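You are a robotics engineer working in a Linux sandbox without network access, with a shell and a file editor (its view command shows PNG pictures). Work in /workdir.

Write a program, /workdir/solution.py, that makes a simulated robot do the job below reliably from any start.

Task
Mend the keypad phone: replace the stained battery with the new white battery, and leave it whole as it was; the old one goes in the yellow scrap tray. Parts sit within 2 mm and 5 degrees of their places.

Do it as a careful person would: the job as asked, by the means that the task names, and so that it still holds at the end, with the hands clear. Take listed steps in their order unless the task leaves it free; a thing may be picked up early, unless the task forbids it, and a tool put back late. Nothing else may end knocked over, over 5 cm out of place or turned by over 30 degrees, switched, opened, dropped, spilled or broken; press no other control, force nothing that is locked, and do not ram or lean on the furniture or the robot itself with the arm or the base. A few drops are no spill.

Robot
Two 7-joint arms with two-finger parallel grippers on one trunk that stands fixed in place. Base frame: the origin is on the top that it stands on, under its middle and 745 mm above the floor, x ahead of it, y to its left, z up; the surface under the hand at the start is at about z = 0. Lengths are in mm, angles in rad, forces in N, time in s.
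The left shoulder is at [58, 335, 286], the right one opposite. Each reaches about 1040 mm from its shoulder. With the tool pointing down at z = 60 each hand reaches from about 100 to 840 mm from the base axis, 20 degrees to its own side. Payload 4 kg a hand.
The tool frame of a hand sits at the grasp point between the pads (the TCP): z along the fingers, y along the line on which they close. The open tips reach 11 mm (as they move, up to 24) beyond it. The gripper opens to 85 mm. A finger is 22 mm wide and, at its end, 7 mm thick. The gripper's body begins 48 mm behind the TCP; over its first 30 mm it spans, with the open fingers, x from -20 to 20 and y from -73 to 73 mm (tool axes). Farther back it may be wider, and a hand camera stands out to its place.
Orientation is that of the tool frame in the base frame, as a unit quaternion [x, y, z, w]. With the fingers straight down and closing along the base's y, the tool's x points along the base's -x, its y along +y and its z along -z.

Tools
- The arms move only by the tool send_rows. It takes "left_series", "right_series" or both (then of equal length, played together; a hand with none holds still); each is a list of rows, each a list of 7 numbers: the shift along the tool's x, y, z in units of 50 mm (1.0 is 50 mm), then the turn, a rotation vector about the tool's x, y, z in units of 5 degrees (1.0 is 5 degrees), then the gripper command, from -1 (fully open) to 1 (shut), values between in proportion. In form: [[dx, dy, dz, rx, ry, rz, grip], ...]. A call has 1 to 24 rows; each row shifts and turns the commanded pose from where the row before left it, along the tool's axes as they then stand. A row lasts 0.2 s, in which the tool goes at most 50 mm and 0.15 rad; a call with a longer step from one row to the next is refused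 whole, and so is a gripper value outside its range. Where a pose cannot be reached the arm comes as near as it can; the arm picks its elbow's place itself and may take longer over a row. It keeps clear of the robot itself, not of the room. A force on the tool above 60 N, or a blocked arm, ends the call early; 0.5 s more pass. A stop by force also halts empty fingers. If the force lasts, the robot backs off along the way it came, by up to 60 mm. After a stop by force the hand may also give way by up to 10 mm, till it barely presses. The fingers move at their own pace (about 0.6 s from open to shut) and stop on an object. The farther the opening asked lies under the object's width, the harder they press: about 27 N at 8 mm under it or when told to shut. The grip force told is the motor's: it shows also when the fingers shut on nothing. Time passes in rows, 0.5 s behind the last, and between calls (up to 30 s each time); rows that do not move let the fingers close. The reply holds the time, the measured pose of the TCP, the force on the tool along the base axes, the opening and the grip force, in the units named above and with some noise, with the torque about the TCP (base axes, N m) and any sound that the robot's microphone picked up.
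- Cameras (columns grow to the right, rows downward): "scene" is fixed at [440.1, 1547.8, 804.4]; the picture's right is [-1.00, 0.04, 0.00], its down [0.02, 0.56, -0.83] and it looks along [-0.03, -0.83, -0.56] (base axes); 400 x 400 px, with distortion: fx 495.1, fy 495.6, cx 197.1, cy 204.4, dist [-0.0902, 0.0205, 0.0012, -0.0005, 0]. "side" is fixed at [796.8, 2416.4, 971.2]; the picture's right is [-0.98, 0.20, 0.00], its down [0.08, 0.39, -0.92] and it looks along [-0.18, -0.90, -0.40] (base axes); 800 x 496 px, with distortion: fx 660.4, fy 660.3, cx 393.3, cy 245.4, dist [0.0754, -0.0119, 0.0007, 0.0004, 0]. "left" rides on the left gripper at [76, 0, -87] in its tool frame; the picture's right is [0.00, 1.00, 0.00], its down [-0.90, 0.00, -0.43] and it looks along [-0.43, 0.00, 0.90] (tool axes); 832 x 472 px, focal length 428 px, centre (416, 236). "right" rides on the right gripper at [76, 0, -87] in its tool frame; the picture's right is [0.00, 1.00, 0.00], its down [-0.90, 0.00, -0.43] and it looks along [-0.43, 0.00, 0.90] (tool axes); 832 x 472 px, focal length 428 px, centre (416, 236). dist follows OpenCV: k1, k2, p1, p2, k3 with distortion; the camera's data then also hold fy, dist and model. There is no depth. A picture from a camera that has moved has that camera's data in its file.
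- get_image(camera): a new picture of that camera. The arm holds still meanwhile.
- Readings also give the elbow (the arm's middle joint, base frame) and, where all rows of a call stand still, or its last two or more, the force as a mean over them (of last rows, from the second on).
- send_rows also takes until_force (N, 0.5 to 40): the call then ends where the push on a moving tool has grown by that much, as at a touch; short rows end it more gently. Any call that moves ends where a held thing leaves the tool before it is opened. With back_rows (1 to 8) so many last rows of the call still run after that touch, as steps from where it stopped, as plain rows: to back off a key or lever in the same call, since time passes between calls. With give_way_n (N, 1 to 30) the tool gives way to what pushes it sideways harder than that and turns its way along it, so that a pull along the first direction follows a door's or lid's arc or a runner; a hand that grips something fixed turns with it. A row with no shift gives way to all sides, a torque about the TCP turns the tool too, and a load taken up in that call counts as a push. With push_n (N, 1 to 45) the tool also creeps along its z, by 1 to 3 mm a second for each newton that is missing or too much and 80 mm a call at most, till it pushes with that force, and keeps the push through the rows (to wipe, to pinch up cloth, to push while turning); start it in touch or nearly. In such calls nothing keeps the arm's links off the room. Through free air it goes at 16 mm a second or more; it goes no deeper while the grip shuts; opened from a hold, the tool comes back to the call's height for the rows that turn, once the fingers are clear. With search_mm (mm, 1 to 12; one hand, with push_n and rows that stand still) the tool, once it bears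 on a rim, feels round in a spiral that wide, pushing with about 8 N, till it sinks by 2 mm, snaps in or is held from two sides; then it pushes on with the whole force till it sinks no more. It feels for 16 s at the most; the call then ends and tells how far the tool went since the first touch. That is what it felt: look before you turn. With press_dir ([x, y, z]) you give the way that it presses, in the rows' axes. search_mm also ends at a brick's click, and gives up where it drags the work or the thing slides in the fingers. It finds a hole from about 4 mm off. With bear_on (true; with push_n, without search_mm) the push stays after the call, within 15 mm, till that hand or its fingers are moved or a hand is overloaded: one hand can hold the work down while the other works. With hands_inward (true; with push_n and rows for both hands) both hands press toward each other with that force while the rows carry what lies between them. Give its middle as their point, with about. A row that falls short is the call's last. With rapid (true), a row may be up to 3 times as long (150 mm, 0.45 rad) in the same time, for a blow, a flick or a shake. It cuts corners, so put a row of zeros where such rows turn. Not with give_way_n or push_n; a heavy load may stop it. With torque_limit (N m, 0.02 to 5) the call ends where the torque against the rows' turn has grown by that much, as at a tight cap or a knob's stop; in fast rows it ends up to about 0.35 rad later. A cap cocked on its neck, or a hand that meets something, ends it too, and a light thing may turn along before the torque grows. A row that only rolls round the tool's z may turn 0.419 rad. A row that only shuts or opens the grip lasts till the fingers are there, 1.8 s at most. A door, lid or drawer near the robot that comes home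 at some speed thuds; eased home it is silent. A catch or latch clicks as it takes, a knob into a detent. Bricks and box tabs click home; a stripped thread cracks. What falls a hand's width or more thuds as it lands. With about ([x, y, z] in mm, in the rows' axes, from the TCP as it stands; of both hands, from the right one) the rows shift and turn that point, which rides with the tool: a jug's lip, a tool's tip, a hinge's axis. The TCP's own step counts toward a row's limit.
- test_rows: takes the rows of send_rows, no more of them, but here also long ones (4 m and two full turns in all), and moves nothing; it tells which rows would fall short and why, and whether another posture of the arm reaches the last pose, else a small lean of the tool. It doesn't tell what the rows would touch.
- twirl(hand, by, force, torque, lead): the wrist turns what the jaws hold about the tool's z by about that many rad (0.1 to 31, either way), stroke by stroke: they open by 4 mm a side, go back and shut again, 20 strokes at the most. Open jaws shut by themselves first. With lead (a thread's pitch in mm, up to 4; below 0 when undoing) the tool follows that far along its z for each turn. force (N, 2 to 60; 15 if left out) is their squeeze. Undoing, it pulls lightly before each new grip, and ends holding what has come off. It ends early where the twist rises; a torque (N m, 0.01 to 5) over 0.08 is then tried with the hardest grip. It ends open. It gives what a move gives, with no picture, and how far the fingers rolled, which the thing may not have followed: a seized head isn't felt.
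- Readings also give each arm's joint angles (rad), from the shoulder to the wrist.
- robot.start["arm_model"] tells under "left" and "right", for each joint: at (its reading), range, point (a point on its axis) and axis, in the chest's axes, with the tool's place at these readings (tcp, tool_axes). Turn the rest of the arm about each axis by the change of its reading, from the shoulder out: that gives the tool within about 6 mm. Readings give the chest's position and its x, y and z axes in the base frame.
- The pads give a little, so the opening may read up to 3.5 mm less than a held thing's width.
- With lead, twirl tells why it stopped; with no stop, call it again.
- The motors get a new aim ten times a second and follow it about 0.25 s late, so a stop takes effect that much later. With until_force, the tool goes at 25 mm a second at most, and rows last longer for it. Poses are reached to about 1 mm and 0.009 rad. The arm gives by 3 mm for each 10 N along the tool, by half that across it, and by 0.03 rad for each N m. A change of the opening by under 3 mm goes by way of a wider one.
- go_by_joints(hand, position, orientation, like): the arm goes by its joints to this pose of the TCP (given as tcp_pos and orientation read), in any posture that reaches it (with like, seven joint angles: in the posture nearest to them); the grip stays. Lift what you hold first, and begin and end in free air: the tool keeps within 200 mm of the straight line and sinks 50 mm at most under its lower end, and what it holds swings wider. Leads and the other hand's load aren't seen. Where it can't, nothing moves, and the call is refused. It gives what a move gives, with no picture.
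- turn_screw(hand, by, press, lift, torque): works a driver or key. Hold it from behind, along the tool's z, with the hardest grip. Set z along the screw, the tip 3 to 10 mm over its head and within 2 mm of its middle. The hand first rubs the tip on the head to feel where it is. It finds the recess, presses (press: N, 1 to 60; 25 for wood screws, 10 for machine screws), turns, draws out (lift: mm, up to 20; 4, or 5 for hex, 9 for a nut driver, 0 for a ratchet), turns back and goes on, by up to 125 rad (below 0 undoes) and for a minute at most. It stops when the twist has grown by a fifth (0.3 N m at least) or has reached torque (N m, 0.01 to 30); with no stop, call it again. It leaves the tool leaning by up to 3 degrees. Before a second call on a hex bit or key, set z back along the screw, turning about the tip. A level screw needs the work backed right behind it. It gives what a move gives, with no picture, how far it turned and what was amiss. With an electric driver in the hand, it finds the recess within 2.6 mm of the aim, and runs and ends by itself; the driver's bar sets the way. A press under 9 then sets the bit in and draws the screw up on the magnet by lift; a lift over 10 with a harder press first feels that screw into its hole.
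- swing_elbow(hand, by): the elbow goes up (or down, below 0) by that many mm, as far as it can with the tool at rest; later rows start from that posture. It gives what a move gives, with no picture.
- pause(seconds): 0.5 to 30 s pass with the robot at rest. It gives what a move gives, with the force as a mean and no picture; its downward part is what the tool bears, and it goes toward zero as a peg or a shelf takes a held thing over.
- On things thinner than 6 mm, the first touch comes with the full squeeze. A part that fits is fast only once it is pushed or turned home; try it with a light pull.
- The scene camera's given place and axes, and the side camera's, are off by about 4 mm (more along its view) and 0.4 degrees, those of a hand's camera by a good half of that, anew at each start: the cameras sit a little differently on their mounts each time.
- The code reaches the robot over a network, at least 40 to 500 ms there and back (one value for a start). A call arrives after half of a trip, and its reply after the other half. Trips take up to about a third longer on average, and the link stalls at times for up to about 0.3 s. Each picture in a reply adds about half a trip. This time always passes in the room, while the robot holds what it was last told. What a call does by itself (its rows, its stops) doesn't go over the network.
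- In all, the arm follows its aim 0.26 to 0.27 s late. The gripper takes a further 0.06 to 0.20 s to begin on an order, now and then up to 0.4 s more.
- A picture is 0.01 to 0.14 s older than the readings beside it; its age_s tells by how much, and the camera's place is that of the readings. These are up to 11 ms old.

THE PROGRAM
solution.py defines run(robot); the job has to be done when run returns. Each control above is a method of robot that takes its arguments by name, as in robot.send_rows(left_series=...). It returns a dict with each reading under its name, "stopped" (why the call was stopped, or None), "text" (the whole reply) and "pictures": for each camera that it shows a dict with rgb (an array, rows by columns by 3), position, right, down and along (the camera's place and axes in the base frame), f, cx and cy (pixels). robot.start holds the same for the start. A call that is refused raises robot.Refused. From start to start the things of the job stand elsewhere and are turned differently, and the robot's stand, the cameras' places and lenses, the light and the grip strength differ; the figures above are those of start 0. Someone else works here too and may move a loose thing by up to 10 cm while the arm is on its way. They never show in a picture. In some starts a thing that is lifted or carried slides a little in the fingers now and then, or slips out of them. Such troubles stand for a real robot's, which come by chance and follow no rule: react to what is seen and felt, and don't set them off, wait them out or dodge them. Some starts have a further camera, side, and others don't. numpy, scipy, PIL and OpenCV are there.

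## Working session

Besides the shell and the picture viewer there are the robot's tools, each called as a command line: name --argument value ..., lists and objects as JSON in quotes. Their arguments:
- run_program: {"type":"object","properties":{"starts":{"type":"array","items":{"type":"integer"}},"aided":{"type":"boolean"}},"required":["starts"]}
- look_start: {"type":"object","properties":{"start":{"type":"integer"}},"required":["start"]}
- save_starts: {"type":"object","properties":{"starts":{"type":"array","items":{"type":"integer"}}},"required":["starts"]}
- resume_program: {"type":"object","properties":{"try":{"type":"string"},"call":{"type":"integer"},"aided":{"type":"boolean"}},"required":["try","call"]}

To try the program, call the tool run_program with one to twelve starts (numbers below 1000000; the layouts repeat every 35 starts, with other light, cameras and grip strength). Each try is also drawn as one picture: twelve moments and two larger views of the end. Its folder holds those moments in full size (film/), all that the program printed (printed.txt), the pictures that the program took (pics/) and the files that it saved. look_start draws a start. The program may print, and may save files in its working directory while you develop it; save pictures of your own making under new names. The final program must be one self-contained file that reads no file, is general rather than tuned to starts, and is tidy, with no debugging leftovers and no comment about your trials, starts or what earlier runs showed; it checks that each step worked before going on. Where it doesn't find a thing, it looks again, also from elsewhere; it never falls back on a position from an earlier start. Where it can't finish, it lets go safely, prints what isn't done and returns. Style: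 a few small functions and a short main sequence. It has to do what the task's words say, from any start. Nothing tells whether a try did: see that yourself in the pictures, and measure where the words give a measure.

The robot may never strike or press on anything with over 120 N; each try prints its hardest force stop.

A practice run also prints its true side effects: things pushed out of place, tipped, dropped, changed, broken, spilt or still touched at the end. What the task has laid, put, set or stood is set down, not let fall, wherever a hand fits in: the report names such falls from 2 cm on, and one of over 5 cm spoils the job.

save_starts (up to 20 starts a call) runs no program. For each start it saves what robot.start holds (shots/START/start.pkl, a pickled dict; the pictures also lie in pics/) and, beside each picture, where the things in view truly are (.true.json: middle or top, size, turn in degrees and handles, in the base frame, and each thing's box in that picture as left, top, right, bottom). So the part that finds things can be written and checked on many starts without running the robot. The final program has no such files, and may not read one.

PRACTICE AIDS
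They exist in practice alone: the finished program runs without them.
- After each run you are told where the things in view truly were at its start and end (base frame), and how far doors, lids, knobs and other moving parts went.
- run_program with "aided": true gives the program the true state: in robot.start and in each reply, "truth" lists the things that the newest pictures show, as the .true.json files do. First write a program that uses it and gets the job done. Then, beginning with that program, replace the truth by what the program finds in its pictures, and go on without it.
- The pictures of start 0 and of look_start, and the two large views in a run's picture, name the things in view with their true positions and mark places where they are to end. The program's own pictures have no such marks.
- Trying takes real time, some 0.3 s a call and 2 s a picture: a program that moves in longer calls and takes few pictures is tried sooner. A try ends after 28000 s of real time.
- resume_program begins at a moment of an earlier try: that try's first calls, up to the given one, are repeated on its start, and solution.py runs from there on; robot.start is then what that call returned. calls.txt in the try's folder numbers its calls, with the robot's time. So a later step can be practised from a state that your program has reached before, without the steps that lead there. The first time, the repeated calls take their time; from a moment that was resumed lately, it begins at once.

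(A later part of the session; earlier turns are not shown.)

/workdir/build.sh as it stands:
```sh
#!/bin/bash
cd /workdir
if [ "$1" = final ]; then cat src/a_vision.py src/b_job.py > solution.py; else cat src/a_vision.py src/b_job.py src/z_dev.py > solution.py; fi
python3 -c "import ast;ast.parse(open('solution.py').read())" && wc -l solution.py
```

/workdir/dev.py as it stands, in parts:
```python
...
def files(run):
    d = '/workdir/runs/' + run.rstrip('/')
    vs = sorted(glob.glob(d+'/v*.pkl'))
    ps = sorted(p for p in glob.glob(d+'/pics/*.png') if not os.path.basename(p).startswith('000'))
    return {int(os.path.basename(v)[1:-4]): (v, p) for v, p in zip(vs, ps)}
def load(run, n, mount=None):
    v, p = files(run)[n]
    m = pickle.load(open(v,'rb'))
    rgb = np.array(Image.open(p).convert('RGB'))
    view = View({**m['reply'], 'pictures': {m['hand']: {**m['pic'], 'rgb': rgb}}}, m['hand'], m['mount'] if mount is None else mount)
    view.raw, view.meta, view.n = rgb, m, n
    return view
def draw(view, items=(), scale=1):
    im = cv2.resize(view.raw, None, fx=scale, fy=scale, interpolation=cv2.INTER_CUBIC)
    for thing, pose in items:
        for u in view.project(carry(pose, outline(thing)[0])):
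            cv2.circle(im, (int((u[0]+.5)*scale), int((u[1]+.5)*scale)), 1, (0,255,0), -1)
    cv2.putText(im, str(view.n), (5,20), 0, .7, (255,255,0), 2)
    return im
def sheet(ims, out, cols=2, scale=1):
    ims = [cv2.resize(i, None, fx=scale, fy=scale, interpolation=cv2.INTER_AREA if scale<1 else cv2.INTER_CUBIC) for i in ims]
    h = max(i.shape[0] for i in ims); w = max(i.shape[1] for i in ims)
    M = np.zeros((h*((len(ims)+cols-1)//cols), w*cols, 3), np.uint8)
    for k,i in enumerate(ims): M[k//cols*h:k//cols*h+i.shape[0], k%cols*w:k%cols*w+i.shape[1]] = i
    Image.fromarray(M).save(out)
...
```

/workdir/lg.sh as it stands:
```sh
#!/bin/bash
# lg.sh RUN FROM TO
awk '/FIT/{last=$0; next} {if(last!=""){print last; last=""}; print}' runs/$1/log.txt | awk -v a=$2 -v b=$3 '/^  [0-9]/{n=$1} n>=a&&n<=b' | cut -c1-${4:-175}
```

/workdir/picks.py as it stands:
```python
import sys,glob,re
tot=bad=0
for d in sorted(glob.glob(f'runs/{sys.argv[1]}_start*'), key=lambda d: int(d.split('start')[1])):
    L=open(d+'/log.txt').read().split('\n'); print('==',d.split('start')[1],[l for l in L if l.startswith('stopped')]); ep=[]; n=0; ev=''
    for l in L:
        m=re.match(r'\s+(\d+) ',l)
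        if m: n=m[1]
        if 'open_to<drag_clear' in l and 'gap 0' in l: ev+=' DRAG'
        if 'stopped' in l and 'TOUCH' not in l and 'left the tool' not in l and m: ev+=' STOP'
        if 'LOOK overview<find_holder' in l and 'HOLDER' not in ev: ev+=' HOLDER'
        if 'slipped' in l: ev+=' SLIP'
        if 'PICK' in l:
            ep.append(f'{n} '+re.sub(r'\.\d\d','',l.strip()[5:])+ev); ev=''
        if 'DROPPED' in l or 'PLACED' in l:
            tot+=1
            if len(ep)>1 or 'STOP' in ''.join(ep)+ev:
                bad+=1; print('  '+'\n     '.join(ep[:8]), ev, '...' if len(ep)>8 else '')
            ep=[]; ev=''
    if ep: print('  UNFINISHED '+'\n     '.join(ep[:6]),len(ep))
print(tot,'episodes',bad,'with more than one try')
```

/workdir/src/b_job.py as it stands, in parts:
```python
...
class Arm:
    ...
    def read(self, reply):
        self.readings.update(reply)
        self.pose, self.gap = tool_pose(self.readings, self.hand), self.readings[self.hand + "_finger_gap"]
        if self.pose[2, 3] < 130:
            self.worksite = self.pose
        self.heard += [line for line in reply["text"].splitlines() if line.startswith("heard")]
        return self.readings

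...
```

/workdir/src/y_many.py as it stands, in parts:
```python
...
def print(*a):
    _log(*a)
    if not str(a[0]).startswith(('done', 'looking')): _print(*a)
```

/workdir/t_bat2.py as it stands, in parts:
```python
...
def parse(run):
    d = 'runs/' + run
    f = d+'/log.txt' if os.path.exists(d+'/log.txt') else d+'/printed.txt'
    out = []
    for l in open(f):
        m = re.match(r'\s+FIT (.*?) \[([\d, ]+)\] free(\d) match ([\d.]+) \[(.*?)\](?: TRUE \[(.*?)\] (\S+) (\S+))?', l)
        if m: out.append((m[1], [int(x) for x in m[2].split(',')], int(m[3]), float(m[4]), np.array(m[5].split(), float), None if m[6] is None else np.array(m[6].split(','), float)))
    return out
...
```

```bash
cd /workdir; python3 picks.py 041 | cut -c1-150; grep -c "upper arm\|leant" runs/041_start*/log.txt; ./lg.sh 041_start9 108 128 170 | tail -24;  python3 -c "
from dev import *
fs=sorted(files('041_start9'))
ns=fs[-11:-7]
print(ns)
ims=[draw(load('041_start9',n)) for n in ns]
sheet(ims,'v1.png',2)
"
```

```text
== 2 []
  147 stained battery [-104 21 -1 -17 -8 56] gap 0 False DRAG
     206 stained battery [-98 65 -8 -0 0 73] gap 0 False DRAG
     222 stained battery [-85 74 -9 -0 0 63] gap 34 True  
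  350 stained battery [-98 12 0 -9 -16 25] gap 0 False DRAG
     369 stained battery [-111 -9 -1 -3 -13 23] gap 34 True  
  390 stained battery [-98 3 -0 -0 -22 -0] gap 34 True
     420 stained battery [-98 2 0 -0 -23 0] gap 34 True  
  481 cover [-42 118 -6 0 0 0] gap 60 False
     498 cover [-116 147 -6 0 0 -7] gap 46 True  
== 6 []
  64 cover [-17 54 4 -28 -0 -0] gap 46 True
     87 cover [-37 83 -6 0 0 -4] gap 46 True SLIP  
  167 stained battery [-104 4 -0 -1 -17 6] gap 22 False SLIP
     188 stained battery [-104 6 -0 -1 -16 8] gap 34 True  
  295 stained battery [-108 10 -0 -20 9 120] gap 0 False DRAG
     325 stained battery [-110 24 -8 0 0 107] gap 52 True  
  372 stained battery [-99 -4 -1 22 15 167] gap 0 False DRAG
     390 stained battery [-116 -24 -7 -10 -1 173] gap 34 True
     418 stained battery [-116 -23 -7 -0 0 173] gap 34 True  
  486 white battery [36 63 -0 -22 -4 -14] gap 0 False DRAG
     507 white battery [68 156 -7 0 0 -7] gap 34 True  
== 9 ['stopped: could not find the stained battery; not done: put the stained battery in the tray, fit the white battery, snap the cover on']
== 13 []
== 20 []
  266 stained battery [-113 8 -0 10 -12 -7] gap 0 False DRAG
     283 stained battery [-89 2 5 -2 -35 -3] gap 34 True
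     312 stained battery [-90 2 3 -1 -34 -3] gap 34 True
     342 stained battery [-92 2 3 -3 -34 -2] gap 34 True  
== 28 []
  280 white battery [-9 81 -7 -0 -0 -25] gap 34 True
     297 white battery [-56 135 -0 0 0 -93] gap 34 True
     319 white battery [-55 145 0 0 0 -92] gap 34 True  
74 episodes 11 with more than one try
runs/041_start13/log.txt:0
runs/041_start2/log.txt:0
runs/041_start20/log.txt:0
runs/041_start28/log.txt:0
runs/041_start6/log.txt:0
runs/041_start9/log.txt:0
     FIT stained battery [107, 110] free6 match 0.45 [265.39 402.61 28.52 -0.16 3.10 135.91] TRUE [385.0, 448.0, 29.0] -154.0 68
  111 t315.2 travel<find<find_again n3 413.5 452.6 320.5 0.1 -20.0 18.4 f 1 gap 21.9 
  112 LOOK find<find_again 
     FIT stained battery [110, 112] free6 match 0.33 [237.60 385.09 -6.19 -57.06 -5.15 123.63] TRUE [385.0, 448.0, 29.0] -154.0 68
  113 t339.4 travel<find<find_again n3 335.4 521.1 322.0 0.0 -20.2 18.3 f 1 gap 21.9 
  114 LOOK find<find_again 
     FIT stained battery [110, 112, 114] free6 match 0.14 [543.14 311.51 49.16 6.18 51.56 -150.55] TRUE [385.0, 448.0, 29.0] -154.0 68
  115 t368.0 travel<find<find_again n6 392.9 351.1 320.3 0.2 -20.1 18.4 f 1 gap 21.9 
  116 LOOK find<find_again 
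     FIT stained battery [112, 114, 116] free6 match 0.19 [370.40 474.82 3.78 -32.48 -23.04 -60.40] TRUE [385.0, 448.0, 29.0] -154.0 68
  117 t398.1 travel<find<find_again n7 193.9 473.1 320.1 -0.2 -20.3 18.3 f 1 gap 21.9 
  118 LOOK find<find_again 
     FIT stained battery [114, 116, 118] free6 match 0.00 [458.60 277.43 3.51 -0.00 25.78 150.00] TRUE [385.0, 448.0, 29.0] -154.0 68
  119 t422.1 travel<find<find_again n6 250.4 303.3 320.1 0.4 -20.1 18.4 f 0 gap 21.9 
  120 LOOK find<find_again 
     FIT stained battery [116, 118, 120] free6 match 0.12 [372.50 476.98 9.78 -35.43 0.23 -64.17] TRUE [385.0, 448.0, 29.0] -154.0 68
  121 t452.6 travel<find<find_again n10 469.9 567.8 320.9 0.1 -20.0 18.4 f 1 gap 21.9 
  122 LOOK find<find_again 
     FIT stained battery [118, 120] free6 match 0.00 [211.96 354.35 -6.45 -1.54 -20.25 -130.40] TRUE [385.0, 448.0, 29.0] -154.0 68
  123 t477.4 travel<find<find_again n6 527.5 395.8 320.6 0.3 -20.0 18.3 f 1 gap 21.9 
  124 LOOK find<find_again 
stopped: could not find the stained battery; not done: put the stained battery in the tray, fit the white battery, snap the cover on
  125 t493.3 withdraw n1 527.2 396.7 320.8 0.1 -20.1 18.4 f 1 gap 21.9 
  126 t495.0 open_to<withdraw n1 527.2 396.6 320.7 0.1 -20.1 18.4 f 1 gap 84.8 
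[103, 105, 107, 110]
```

View /workdir/v1.png

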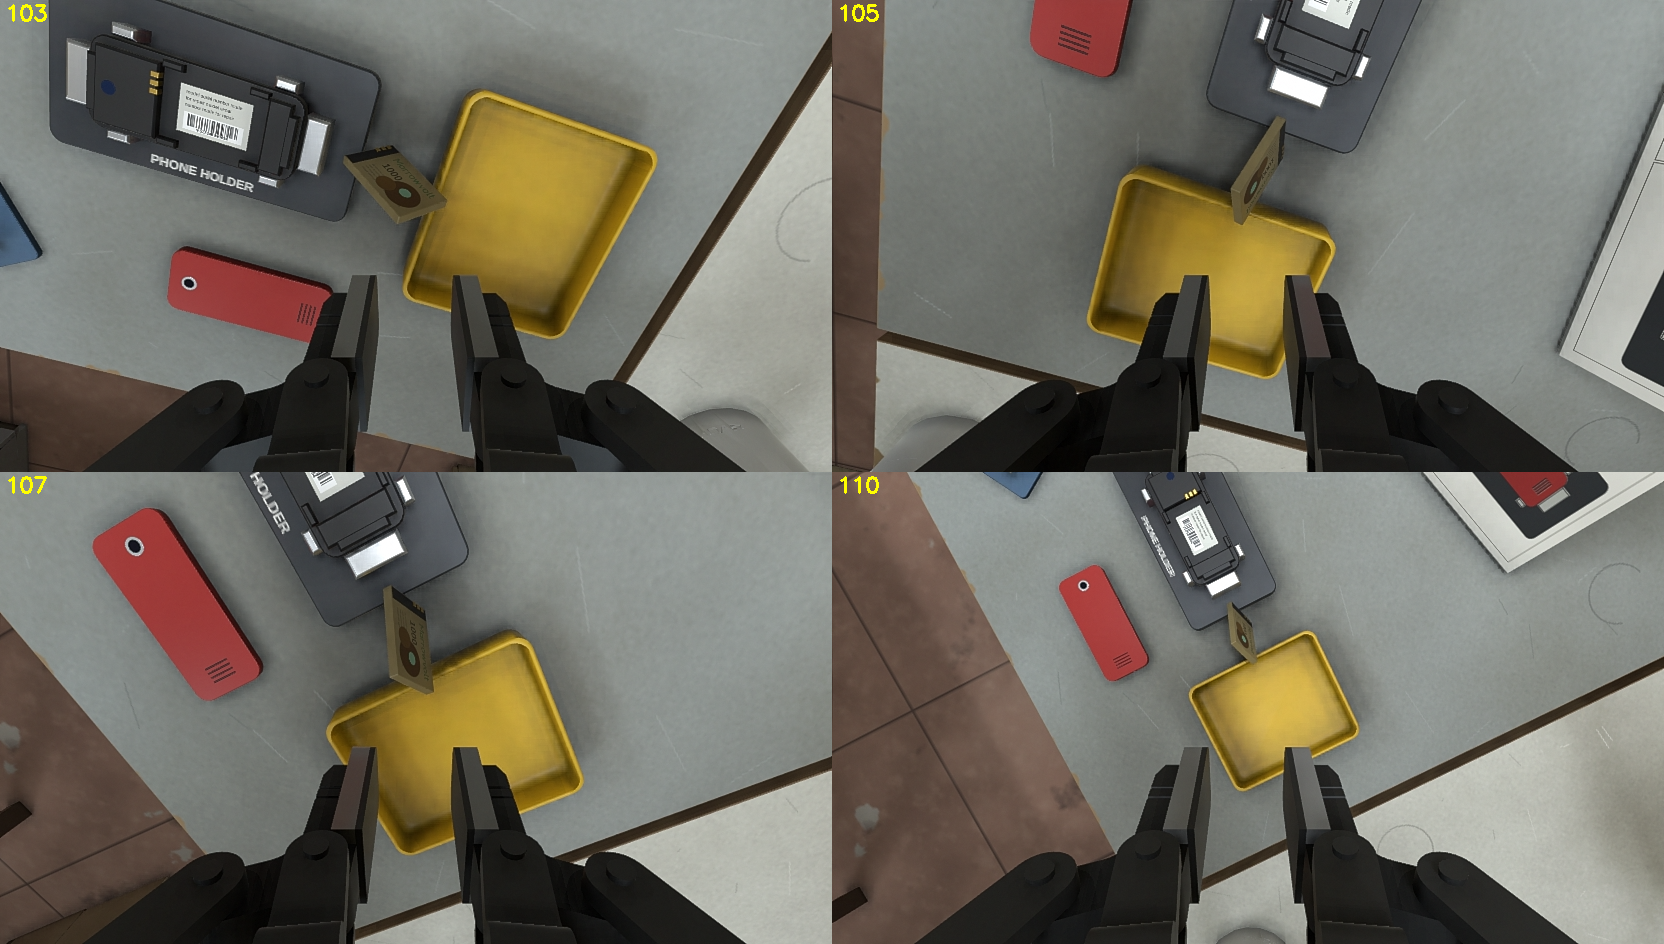

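```bash
cd /workdir && ./build.sh final && cp solution.py cand_042.py && mkdir -p backup/src_042 && cp src/*.py backup/src_042/ && (python3 -m pyflakes solution.py; awk 'length>121' solution.py); sed -n 255,275p src/b_job.py
```

```text
884 solution.py
    """Spans and places on the thing: its long sides, clear of the holder's clamps, and the stained battery's ends too."""
            if self.distance(grip) > 2 and opening < self.opening:
                self.open_to(opening)
                self.settle(grip)
        if self.distance(grip) < 3:
            self.open_to(span - SQUEEZE)
            if self.holds():
                return True
            self.open_to(self.gap + 4)
        self.move(raised(self.aim, 40), 15)
        return False

    def set_down(self, goal):
        """Lower the tool toward the goal till the held thing bears on something, and let go."""
        if self.aim[2, 3] < goal[2, 3] + 10 or self.feel(raised(goal, 7), 3, 4.5):
            self.feel(raised(goal, -8))
        self.open_to(self.opening + SQUEEZE + 12)
        self.move(raised(self.aim, 40), 15)


def pointing_down(pose, pitch=0.):
    """The tool pose at this place with its camera toward the pose's x; pitch leans the wrist away from it."""
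python3.13: No module named pyflakes
```

run_program --starts '[103,104,105,107,108,109,110,112,113,114,115,116]' --aided false

```text
start 103: the program ran to its end; ended at 223 s after 163 calls; force stops 0; side effects: none; picture: runs/042_start103/film.png
truly, at the start (base frame, mm): white battery middle [419.0, 663.0, 16.0], turned -99.0 degrees; keypad phone middle [463.0, 520.0, 30.0], turned -135.0 degrees; red battery cover middle [463.0, 520.0, 35.0], turned -135.0 degrees; yellow scrap tray top [325.0, 396.0, 4.0], turned -135.0 degrees; iron phone holder middle [463.0, 520.0, 15.0], turned -135.0 degrees; battery rest middle [419.0, 663.0, 7.0], turned -99.0 degrees; battery leaflet middle [654.0, 438.0, 133.0], turned -130.0 degrees; scrap tray middle [325.0, 396.0, 14.0], turned -135.0 degrees
truly, at the end (base frame, mm): white battery middle [457.0, 514.0, 34.0], turned -135.0 degrees; keypad phone middle [463.0, 520.0, 30.0], turned -135.0 degrees; red battery cover middle [463.0, 520.0, 35.0], turned -135.0 degrees; stained battery middle [326.0, 395.0, 7.0], turned -135.0 degrees; yellow scrap tray top [325.0, 396.0, 4.0], turned -135.0 degrees; iron phone holder middle [463.0, 520.0, 15.0], turned -135.0 degrees; battery leaflet middle [654.0, 438.0, 133.0], turned -130.0 degrees; battery rest middle [419.0, 663.0, 7.0], turned -99.0 degrees; scrap tray middle [325.0, 396.0, 14.0], turned -135.0 degrees; small yellow plug middle [771.0, 769.0, 4.0], turned -135.0 degrees
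done: find the phone and the parts
done: take the cover off
done: put the stained battery in the tray
done: fit the white battery
looking for the cover again
done: snap the cover on

start 104: the program ran to its end; ended at 235 s after 149 calls; force stops 0; side effects: none; picture: runs/042_start104/film.png
truly, at the start (base frame, mm): white battery middle [418.0, 696.0, 16.0], turned -148.0 degrees; keypad phone middle [463.0, 520.0, 30.0], turned -135.0 degrees; red battery cover middle [463.0, 520.0, 35.0], turned -135.0 degrees; yellow scrap tray top [325.0, 396.0, 4.0], turned -135.0 degrees; scrap tray middle [325.0, 396.0, 14.0], turned -135.0 degrees; iron phone holder middle [463.0, 520.0, 15.0], turned -135.0 degrees; battery rest middle [418.0, 696.0, 7.0], turned -148.0 degrees
truly, at the end (base frame, mm): white battery middle [457.0, 514.0, 34.0], turned -135.0 degrees; keypad phone middle [463.0, 520.0, 30.0], turned -135.0 degrees; red battery cover middle [463.0, 520.0, 35.0], turned -135.0 degrees; stained battery middle [324.0, 398.0, 7.0], turned -135.0 degrees; yellow scrap tray top [325.0, 396.0, 4.0], turned -135.0 degrees; iron phone holder middle [463.0, 520.0, 15.0], turned -135.0 degrees; scrap tray middle [325.0, 396.0, 14.0], turned -135.0 degrees; battery rest middle [418.0, 696.0, 7.0], turned -148.0 degrees; battery leaflet middle [739.0, 343.0, 133.0], turned -142.0 degrees; small yellow plug middle [771.0, 769.0, 4.0], turned -135.0 degrees
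done: find the phone and the parts
done: take the cover off
done: put the stained battery in the tray
done: fit the white battery
done: snap the cover on

start 105: the program ran to its end; ended at 209 s after 143 calls; force stops 0; side effects: none; picture: runs/042_start105/film.png
truly, at the start (base frame, mm): white battery middle [460.0, 722.0, 16.0], turned -108.0 degrees; keypad phone middle [463.0, 520.0, 30.0], turned -135.0 degrees; red battery cover middle [463.0, 520.0, 35.0], turned -135.0 degrees; yellow scrap tray top [325.0, 396.0, 4.0], turned -135.0 degrees; iron phone holder middle [463.0, 520.0, 15.0], turned -135.0 degrees; battery rest middle [460.0, 722.0, 7.0], turned -108.0 degrees; battery leaflet middle [657.0, 329.0, 133.0], turned -132.0 degrees; scrap tray middle [325.0, 396.0, 14.0], turned -135.0 degrees; small yellow plug middle [771.0, 769.0, 4.0], turned -135.0 degrees
truly, at the end (base frame, mm): white battery middle [457.0, 513.0, 34.0], turned -135.0 degrees; keypad phone middle [463.0, 520.0, 30.0], turned -135.0 degrees; red battery cover middle [463.0, 520.0, 35.0], turned -135.0 degrees; stained battery middle [325.0, 397.0, 7.0], turned -135.0 degrees; yellow scrap tray top [325.0, 396.0, 4.0], turned -135.0 degrees; iron phone holder middle [463.0, 520.0, 15.0], turned -135.0 degrees; scrap tray middle [325.0, 396.0, 14.0], turned -135.0 degrees; battery rest middle [460.0, 722.0, 7.0], turned -108.0 degrees; battery leaflet middle [657.0, 329.0, 133.0], turned -132.0 degrees; small yellow plug middle [771.0, 769.0, 4.0], turned -135.0 degrees
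done: find the phone and the parts
done: take the cover off
done: put the stained battery in the tray
done: fit the white battery
done: snap the cover on

start 107: the program ran to its end; ended at 198 s after 148 calls; force stops 0; side effects: none; picture: runs/042_start107/film.png
truly, at the start (base frame, mm): white battery middle [637.0, 618.0, 16.0], turned -100.0 degrees; keypad phone middle [463.0, 520.0, 30.0], turned -135.0 degrees; red battery cover middle [463.0, 520.0, 35.0], turned -135.0 degrees; yellow scrap tray top [325.0, 396.0, 4.0], turned -135.0 degrees; iron phone holder middle [463.0, 520.0, 15.0], turned -135.0 degrees; scrap tray middle [325.0, 396.0, 14.0], turned -135.0 degrees; battery leaflet middle [686.0, 350.0, 133.0], turned -138.0 degrees; battery rest middle [637.0, 618.0, 7.0], turned -100.0 degrees
truly, at the end (base frame, mm): white battery middle [456.0, 513.0, 34.0], turned -135.0 degrees; keypad phone middle [463.0, 520.0, 30.0], turned -135.0 degrees; red battery cover middle [463.0, 520.0, 35.0], turned -135.0 degrees; stained battery middle [326.0, 396.0, 7.0], turned -135.0 degrees; yellow scrap tray top [325.0, 396.0, 4.0], turned -135.0 degrees; iron phone holder middle [463.0, 520.0, 15.0], turned -135.0 degrees; scrap tray middle [325.0, 396.0, 14.0], turned -135.0 degrees; battery rest middle [637.0, 618.0, 7.0], turned -100.0 degrees; battery leaflet middle [686.0, 350.0, 133.0], turned -138.0 degrees; small yellow plug middle [771.0, 769.0, 4.0], turned -135.0 degrees
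done: find the phone and the parts
done: take the cover off
done: put the stained battery in the tray
done: fit the white battery
done: snap the cover on

start 108: the program ran to its end; ended at 208 s after 145 calls; force stops 0; side effects: none; picture: runs/042_start108/film.png
truly, at the start (base frame, mm): white battery middle [443.0, 658.0, 16.0], turned -149.0 degrees; keypad phone middle [463.0, 520.0, 30.0], turned -135.0 degrees; red battery cover middle [463.0, 520.0, 35.0], turned -135.0 degrees; yellow scrap tray top [325.0, 396.0, 4.0], turned -135.0 degrees; iron phone holder middle [463.0, 520.0, 15.0], turned -135.0 degrees; scrap tray middle [325.0, 396.0, 14.0], turned -135.0 degrees; battery leaflet middle [709.0, 423.0, 133.0], turned -123.0 degrees; battery rest middle [443.0, 658.0, 7.0], turned -149.0 degrees
truly, at the end (base frame, mm): white battery middle [457.0, 514.0, 34.0], turned -135.0 degrees; keypad phone middle [463.0, 520.0, 30.0], turned -135.0 degrees; red battery cover middle [463.0, 520.0, 35.0], turned -135.0 degrees; stained battery middle [326.0, 397.0, 7.0], turned -135.0 degrees; yellow scrap tray top [325.0, 396.0, 4.0], turned -135.0 degrees; iron phone holder middle [463.0, 520.0, 15.0], turned -135.0 degrees; battery rest middle [443.0, 658.0, 7.0], turned -149.0 degrees; scrap tray middle [325.0, 396.0, 14.0], turned -135.0 degrees; battery leaflet middle [709.0, 423.0, 133.0], turned -123.0 degrees; small yellow plug middle [771.0, 769.0, 4.0], turned -135.0 degrees
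done: find the phone and the parts
done: take the cover off
done: put the stained battery in the tray
done: fit the white battery
done: snap the cover on

start 109: the program ran to its end; ended at 236 s after 153 calls; force stops 0; side effects: none; picture: runs/042_start109/film.png
truly, at the start (base frame, mm): white battery middle [596.0, 654.0, 16.0], turned -114.0 degrees; keypad phone middle [463.0, 520.0, 30.0], turned -135.0 degrees; red battery cover middle [463.0, 520.0, 35.0], turned -135.0 degrees; yellow scrap tray top [325.0, 396.0, 4.0], turned -135.0 degrees; iron phone holder middle [463.0, 520.0, 15.0], turned -135.0 degrees; scrap tray middle [325.0, 396.0, 14.0], turned -135.0 degrees; battery leaflet middle [604.0, 278.0, 133.0], turned -137.0 degrees; battery rest middle [596.0, 654.0, 7.0], turned -114.0 degrees
truly, at the end (base frame, mm): white battery middle [457.0, 513.0, 34.0], turned -135.0 degrees; keypad phone middle [463.0, 520.0, 30.0], turned -135.0 degrees; red battery cover middle [463.0, 520.0, 35.0], turned -135.0 degrees; stained battery middle [325.0, 397.0, 7.0], turned -135.0 degrees; yellow scrap tray top [325.0, 396.0, 4.0], turned -135.0 degrees; iron phone holder middle [463.0, 520.0, 15.0], turned -135.0 degrees; scrap tray middle [325.0, 396.0, 14.0], turned -135.0 degrees; battery rest middle [596.0, 654.0, 7.0], turned -114.0 degrees; battery leaflet middle [604.0, 278.0, 133.0], turned -137.0 degrees; small yellow plug middle [771.0, 769.0, 4.0], turned -135.0 degrees
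done: find the phone and the parts
done: take the cover off
done: put the stained battery in the tray
done: fit the white battery
done: snap the cover on

start 110: the program ran to its end; ended at 242 s after 159 calls; force stops 0; side effects: none; picture: runs/042_start110/film.png
truly, at the start (base frame, mm): white battery middle [453.0, 730.0, 16.0], turned -156.0 degrees; keypad phone middle [463.0, 520.0, 30.0], turned -135.0 degrees; red battery cover middle [463.0, 520.0, 35.0], turned -135.0 degrees; yellow scrap tray top [325.0, 396.0, 4.0], turned -135.0 degrees; battery leaflet middle [619.0, 324.0, 133.0], turned -131.0 degrees; iron phone holder middle [463.0, 520.0, 15.0], turned -135.0 degrees; scrap tray middle [325.0, 396.0, 14.0], turned -135.0 degrees; battery rest middle [453.0, 730.0, 7.0], turned -156.0 degrees
truly, at the end (base frame, mm): white battery middle [457.0, 514.0, 34.0], turned -135.0 degrees; keypad phone middle [463.0, 520.0, 30.0], turned -135.0 degrees; red battery cover middle [463.0, 520.0, 35.0], turned -135.0 degrees; stained battery middle [326.0, 397.0, 7.0], turned -135.0 degrees; yellow scrap tray top [325.0, 396.0, 4.0], turned -135.0 degrees; iron phone holder middle [463.0, 520.0, 15.0], turned -135.0 degrees; scrap tray middle [325.0, 396.0, 14.0], turned -135.0 degrees; battery leaflet middle [619.0, 324.0, 133.0], turned -131.0 degrees; battery rest middle [453.0, 730.0, 7.0], turned -156.0 degrees; small yellow plug middle [771.0, 769.0, 4.0], turned -135.0 degrees
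done: find the phone and the parts
done: take the cover off
done: put the stained battery in the tray
done: fit the white battery
done: snap the cover on

start 112: the program ran to its end; ended at 240 s after 181 calls; force stops 0; side effects: none; picture: runs/042_start112/film.png
truly, at the start (base frame, mm): white battery middle [538.0, 668.0, 16.0], turned -158.0 degrees; keypad phone middle [463.0, 520.0, 30.0], turned -135.0 degrees; red battery cover middle [463.0, 520.0, 35.0], turned -135.0 degrees; yellow scrap tray top [325.0, 396.0, 4.0], turned -135.0 degrees; battery leaflet middle [571.0, 335.0, 133.0], turned -143.0 degrees; iron phone holder middle [463.0, 520.0, 15.0], turned -135.0 degrees; scrap tray middle [325.0, 396.0, 14.0], turned -135.0 degrees; battery rest middle [538.0, 668.0, 7.0], turned -158.0 degrees
truly, at the end (base frame, mm): white battery middle [457.0, 514.0, 34.0], turned -135.0 degrees; keypad phone middle [463.0, 520.0, 30.0], turned -135.0 degrees; red battery cover middle [463.0, 520.0, 35.0], turned -135.0 degrees; stained battery middle [326.0, 396.0, 7.0], turned -135.0 degrees; yellow scrap tray top [325.0, 396.0, 4.0], turned -135.0 degrees; iron phone holder middle [463.0, 520.0, 15.0], turned -135.0 degrees; battery leaflet middle [571.0, 335.0, 133.0], turned -143.0 degrees; battery rest middle [538.0, 668.0, 7.0], turned -158.0 degrees; scrap tray middle [325.0, 396.0, 14.0], turned -135.0 degrees; small yellow plug middle [771.0, 769.0, 4.0], turned -135.0 degrees
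done: find the phone and the parts
done: take the cover off
done: put the stained battery in the tray
the white battery slipped out of the fingers
looking for the white battery again
done: fit the white battery
looking for the cover again
done: snap the cover on

start 113: the program ran to its end; ended at 211 s after 159 calls; force stops 0; side effects: none; picture: runs/042_start113/film.png
truly, at the start (base frame, mm): white battery middle [461.0, 683.0, 16.0], turned -99.0 degrees; keypad phone middle [463.0, 520.0, 30.0], turned -135.0 degrees; red battery cover middle [463.0, 520.0, 35.0], turned -135.0 degrees; yellow scrap tray top [325.0, 396.0, 4.0], turned -135.0 degrees; iron phone holder middle [463.0, 520.0, 15.0], turned -135.0 degrees; battery rest middle [461.0, 683.0, 7.0], turned -99.0 degrees; battery leaflet middle [612.0, 352.0, 133.0], turned -125.0 degrees; scrap tray middle [325.0, 396.0, 14.0], turned -135.0 degrees; small yellow plug middle [771.0, 769.0, 4.0], turned -135.0 degrees; yellow lead middle [700.0, 877.0, 2.0]
truly, at the end (base frame, mm): white battery middle [457.0, 513.0, 34.0], turned -135.0 degrees; keypad phone middle [463.0, 520.0, 30.0], turned -135.0 degrees; red battery cover middle [463.0, 520.0, 35.0], turned -135.0 degrees; stained battery middle [325.0, 395.0, 7.0], turned -135.0 degrees; yellow scrap tray top [325.0, 396.0, 4.0], turned -135.0 degrees; iron phone holder middle [463.0, 520.0, 15.0], turned -135.0 degrees; battery leaflet middle [612.0, 352.0, 133.0], turned -125.0 degrees; battery rest middle [461.0, 683.0, 7.0], turned -99.0 degrees; scrap tray middle [325.0, 396.0, 14.0], turned -135.0 degrees; small yellow plug middle [771.0, 769.0, 4.0], turned -135.0 degrees
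done: find the phone and the parts
done: take the cover off
done: put the stained battery in the tray
done: fit the white battery
done: snap the cover on

start 114: the program ran to its end; ended at 235 s after 145 calls; force stops 0; side effects: none; picture: runs/042_start114/film.png
truly, at the start (base frame, mm): white battery middle [479.0, 714.0, 16.0], turned -105.0 degrees; keypad phone middle [463.0, 520.0, 30.0], turned -135.0 degrees; red battery cover middle [463.0, 520.0, 35.0], turned -135.0 degrees; yellow scrap tray top [325.0, 396.0, 4.0], turned -135.0 degrees; iron phone holder middle [463.0, 520.0, 15.0], turned -135.0 degrees; battery rest middle [479.0, 714.0, 7.0], turned -105.0 degrees; scrap tray middle [325.0, 396.0, 14.0], turned -135.0 degrees; battery leaflet middle [706.0, 363.0, 133.0], turned -119.0 degrees
truly, at the end (base frame, mm): white battery middle [457.0, 514.0, 34.0], turned -135.0 degrees; keypad phone middle [463.0, 520.0, 30.0], turned -135.0 degrees; red battery cover middle [463.0, 520.0, 35.0], turned -135.0 degrees; stained battery middle [325.0, 396.0, 7.0], turned -135.0 degrees; yellow scrap tray top [325.0, 396.0, 4.0], turned -135.0 degrees; iron phone holder middle [463.0, 520.0, 15.0], turned -135.0 degrees; scrap tray middle [325.0, 396.0, 14.0], turned -135.0 degrees; battery rest middle [479.0, 714.0, 7.0], turned -105.0 degrees; battery leaflet middle [706.0, 363.0, 133.0], turned -119.0 degrees; small yellow plug middle [771.0, 769.0, 4.0], turned -135.0 degrees
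done: find the phone and the parts
done: take the cover off
done: put the stained battery in the tray
done: fit the white battery
done: snap the cover on

start 115: the program ran to its end; ended at 200 s after 145 calls; force stops 0; side effects: none; picture: runs/042_start115/film.png
truly, at the start (base frame, mm): white battery middle [586.0, 640.0, 16.0], turned -163.0 degrees; keypad phone middle [463.0, 520.0, 30.0], turned -135.0 degrees; red battery cover middle [463.0, 520.0, 35.0], turned -135.0 degrees; yellow scrap tray top [325.0, 396.0, 4.0], turned -135.0 degrees; iron phone holder middle [463.0, 520.0, 15.0], turned -135.0 degrees; scrap tray middle [325.0, 396.0, 14.0], turned -135.0 degrees; battery leaflet middle [672.0, 462.0, 133.0], turned -133.0 degrees; battery rest middle [586.0, 640.0, 7.0], turned -163.0 degrees
truly, at the end (base frame, mm): white battery middle [457.0, 513.0, 34.0], turned -135.0 degrees; keypad phone middle [463.0, 520.0, 30.0], turned -135.0 degrees; red battery cover middle [463.0, 520.0, 35.0], turned -135.0 degrees; stained battery middle [325.0, 396.0, 7.0], turned -135.0 degrees; yellow scrap tray top [325.0, 396.0, 4.0], turned -135.0 degrees; iron phone holder middle [463.0, 520.0, 15.0], turned -135.0 degrees; battery leaflet middle [672.0, 462.0, 133.0], turned -133.0 degrees; battery rest middle [586.0, 640.0, 7.0], turned -163.0 degrees; scrap tray middle [325.0, 396.0, 14.0], turned -135.0 degrees; small yellow plug middle [771.0, 769.0, 4.0], turned -135.0 degrees
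done: find the phone and the parts
done: take the cover off
done: put the stained battery in the tray
done: fit the white battery
done: snap the cover on

start 116: the program ran to its end; ended at 276 s after 161 calls; force stops 0; side effects: none; picture: runs/042_start116/film.png
truly, at the start (base frame, mm): white battery middle [434.0, 661.0, 16.0], turned -148.0 degrees; keypad phone middle [463.0, 520.0, 30.0], turned -135.0 degrees; red battery cover middle [463.0, 520.0, 35.0], turned -135.0 degrees; yellow scrap tray top [325.0, 396.0, 4.0], turned -135.0 degrees; battery rest middle [434.0, 661.0, 7.0], turned -148.0 degrees; iron phone holder middle [463.0, 520.0, 15.0], turned -135.0 degrees; scrap tray middle [325.0, 396.0, 14.0], turned -135.0 degrees; battery leaflet middle [702.0, 387.0, 133.0], turned -117.0 degrees; small yellow plug middle [771.0, 769.0, 4.0], turned -135.0 degrees
truly, at the end (base frame, mm): white battery middle [457.0, 513.0, 34.0], turned -135.0 degrees; keypad phone middle [463.0, 520.0, 30.0], turned -135.0 degrees; red battery cover middle [463.0, 520.0, 35.0], turned -135.0 degrees; stained battery middle [324.0, 397.0, 7.0], turned -135.0 degrees; yellow scrap tray top [325.0, 396.0, 4.0], turned -135.0 degrees; iron phone holder middle [463.0, 520.0, 15.0], turned -135.0 degrees; battery rest middle [434.0, 661.0, 7.0], turned -148.0 degrees; scrap tray middle [325.0, 396.0, 14.0], turned -135.0 degrees; battery leaflet middle [702.0, 387.0, 133.0], turned -117.0 degrees; small yellow plug middle [771.0, 769.0, 4.0], turned -135.0 degrees
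done: find the phone and the parts
done: take the cover off
done: put the stained battery in the tray
done: fit the white battery
looking for the cover again
done: snap the cover on
```

View /workdir/runs/042_start112/film.png

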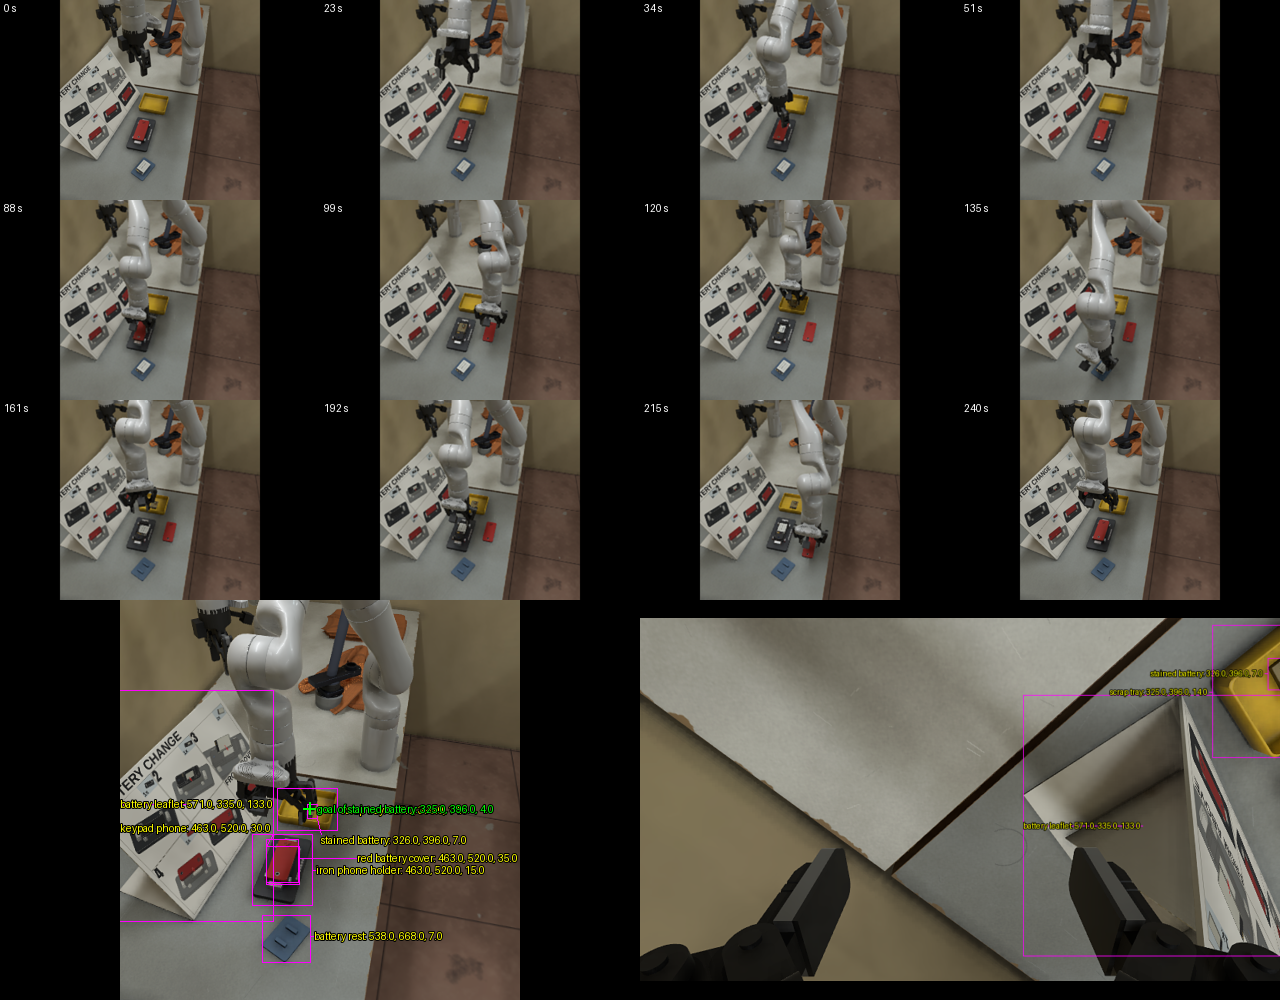

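```bash
cd /workdir && cp solution.py final_solution.py && python3 - <<'E'
p='src/b_job.py'; s=open(p).read()
a='''"""Spans and places on the thing: its long sides, clear of the holder's clamps, and the stained battery's ends too."""'''
b='''"""Spans and places to grip: the long sides, clear of the holder's clamps, then the stained battery's ends."""'''
assert a in s
open(p,'w').write(s.replace(a,b))
E
./build.sh final; awk 'length>120{print FILENAME": "FNR": "length}' solution.py; python3 - <<'E'
import ast,re
s=open('/workdir/solution.py').read(); t=ast.parse(s)
names=[n.name for n in ast.walk(t) if isinstance(n,(ast.FunctionDef,ast.ClassDef))]+[x.id for n in t.body if isinstance(n,ast.Assign) for tg in n.targets for x in ast.walk(tg) if isinstance(x,ast.Name)]
print('unused:',[n for n in names if len(re.findall(r'\b'+n+r'\b',s))<2])
print('longest:',sorted(((n.end_lineno-n.lineno+1,n.name) for n in ast.walk(t) if isinstance(n,ast.FunctionDef)),reverse=True)[:5])
print(re.findall(r'open\(|pickle|truth|import \w+',s))
E
```

```text
884 solution.py
unused: ['run']
longest: [(29, 'search'), (26, 'edges'), (22, 'survey'), (22, 'outline'), (21, 'way_clear')]
['import namedtuple', 'import cv2', 'import numpy', 'import least_squares', 'import Rotation']
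```

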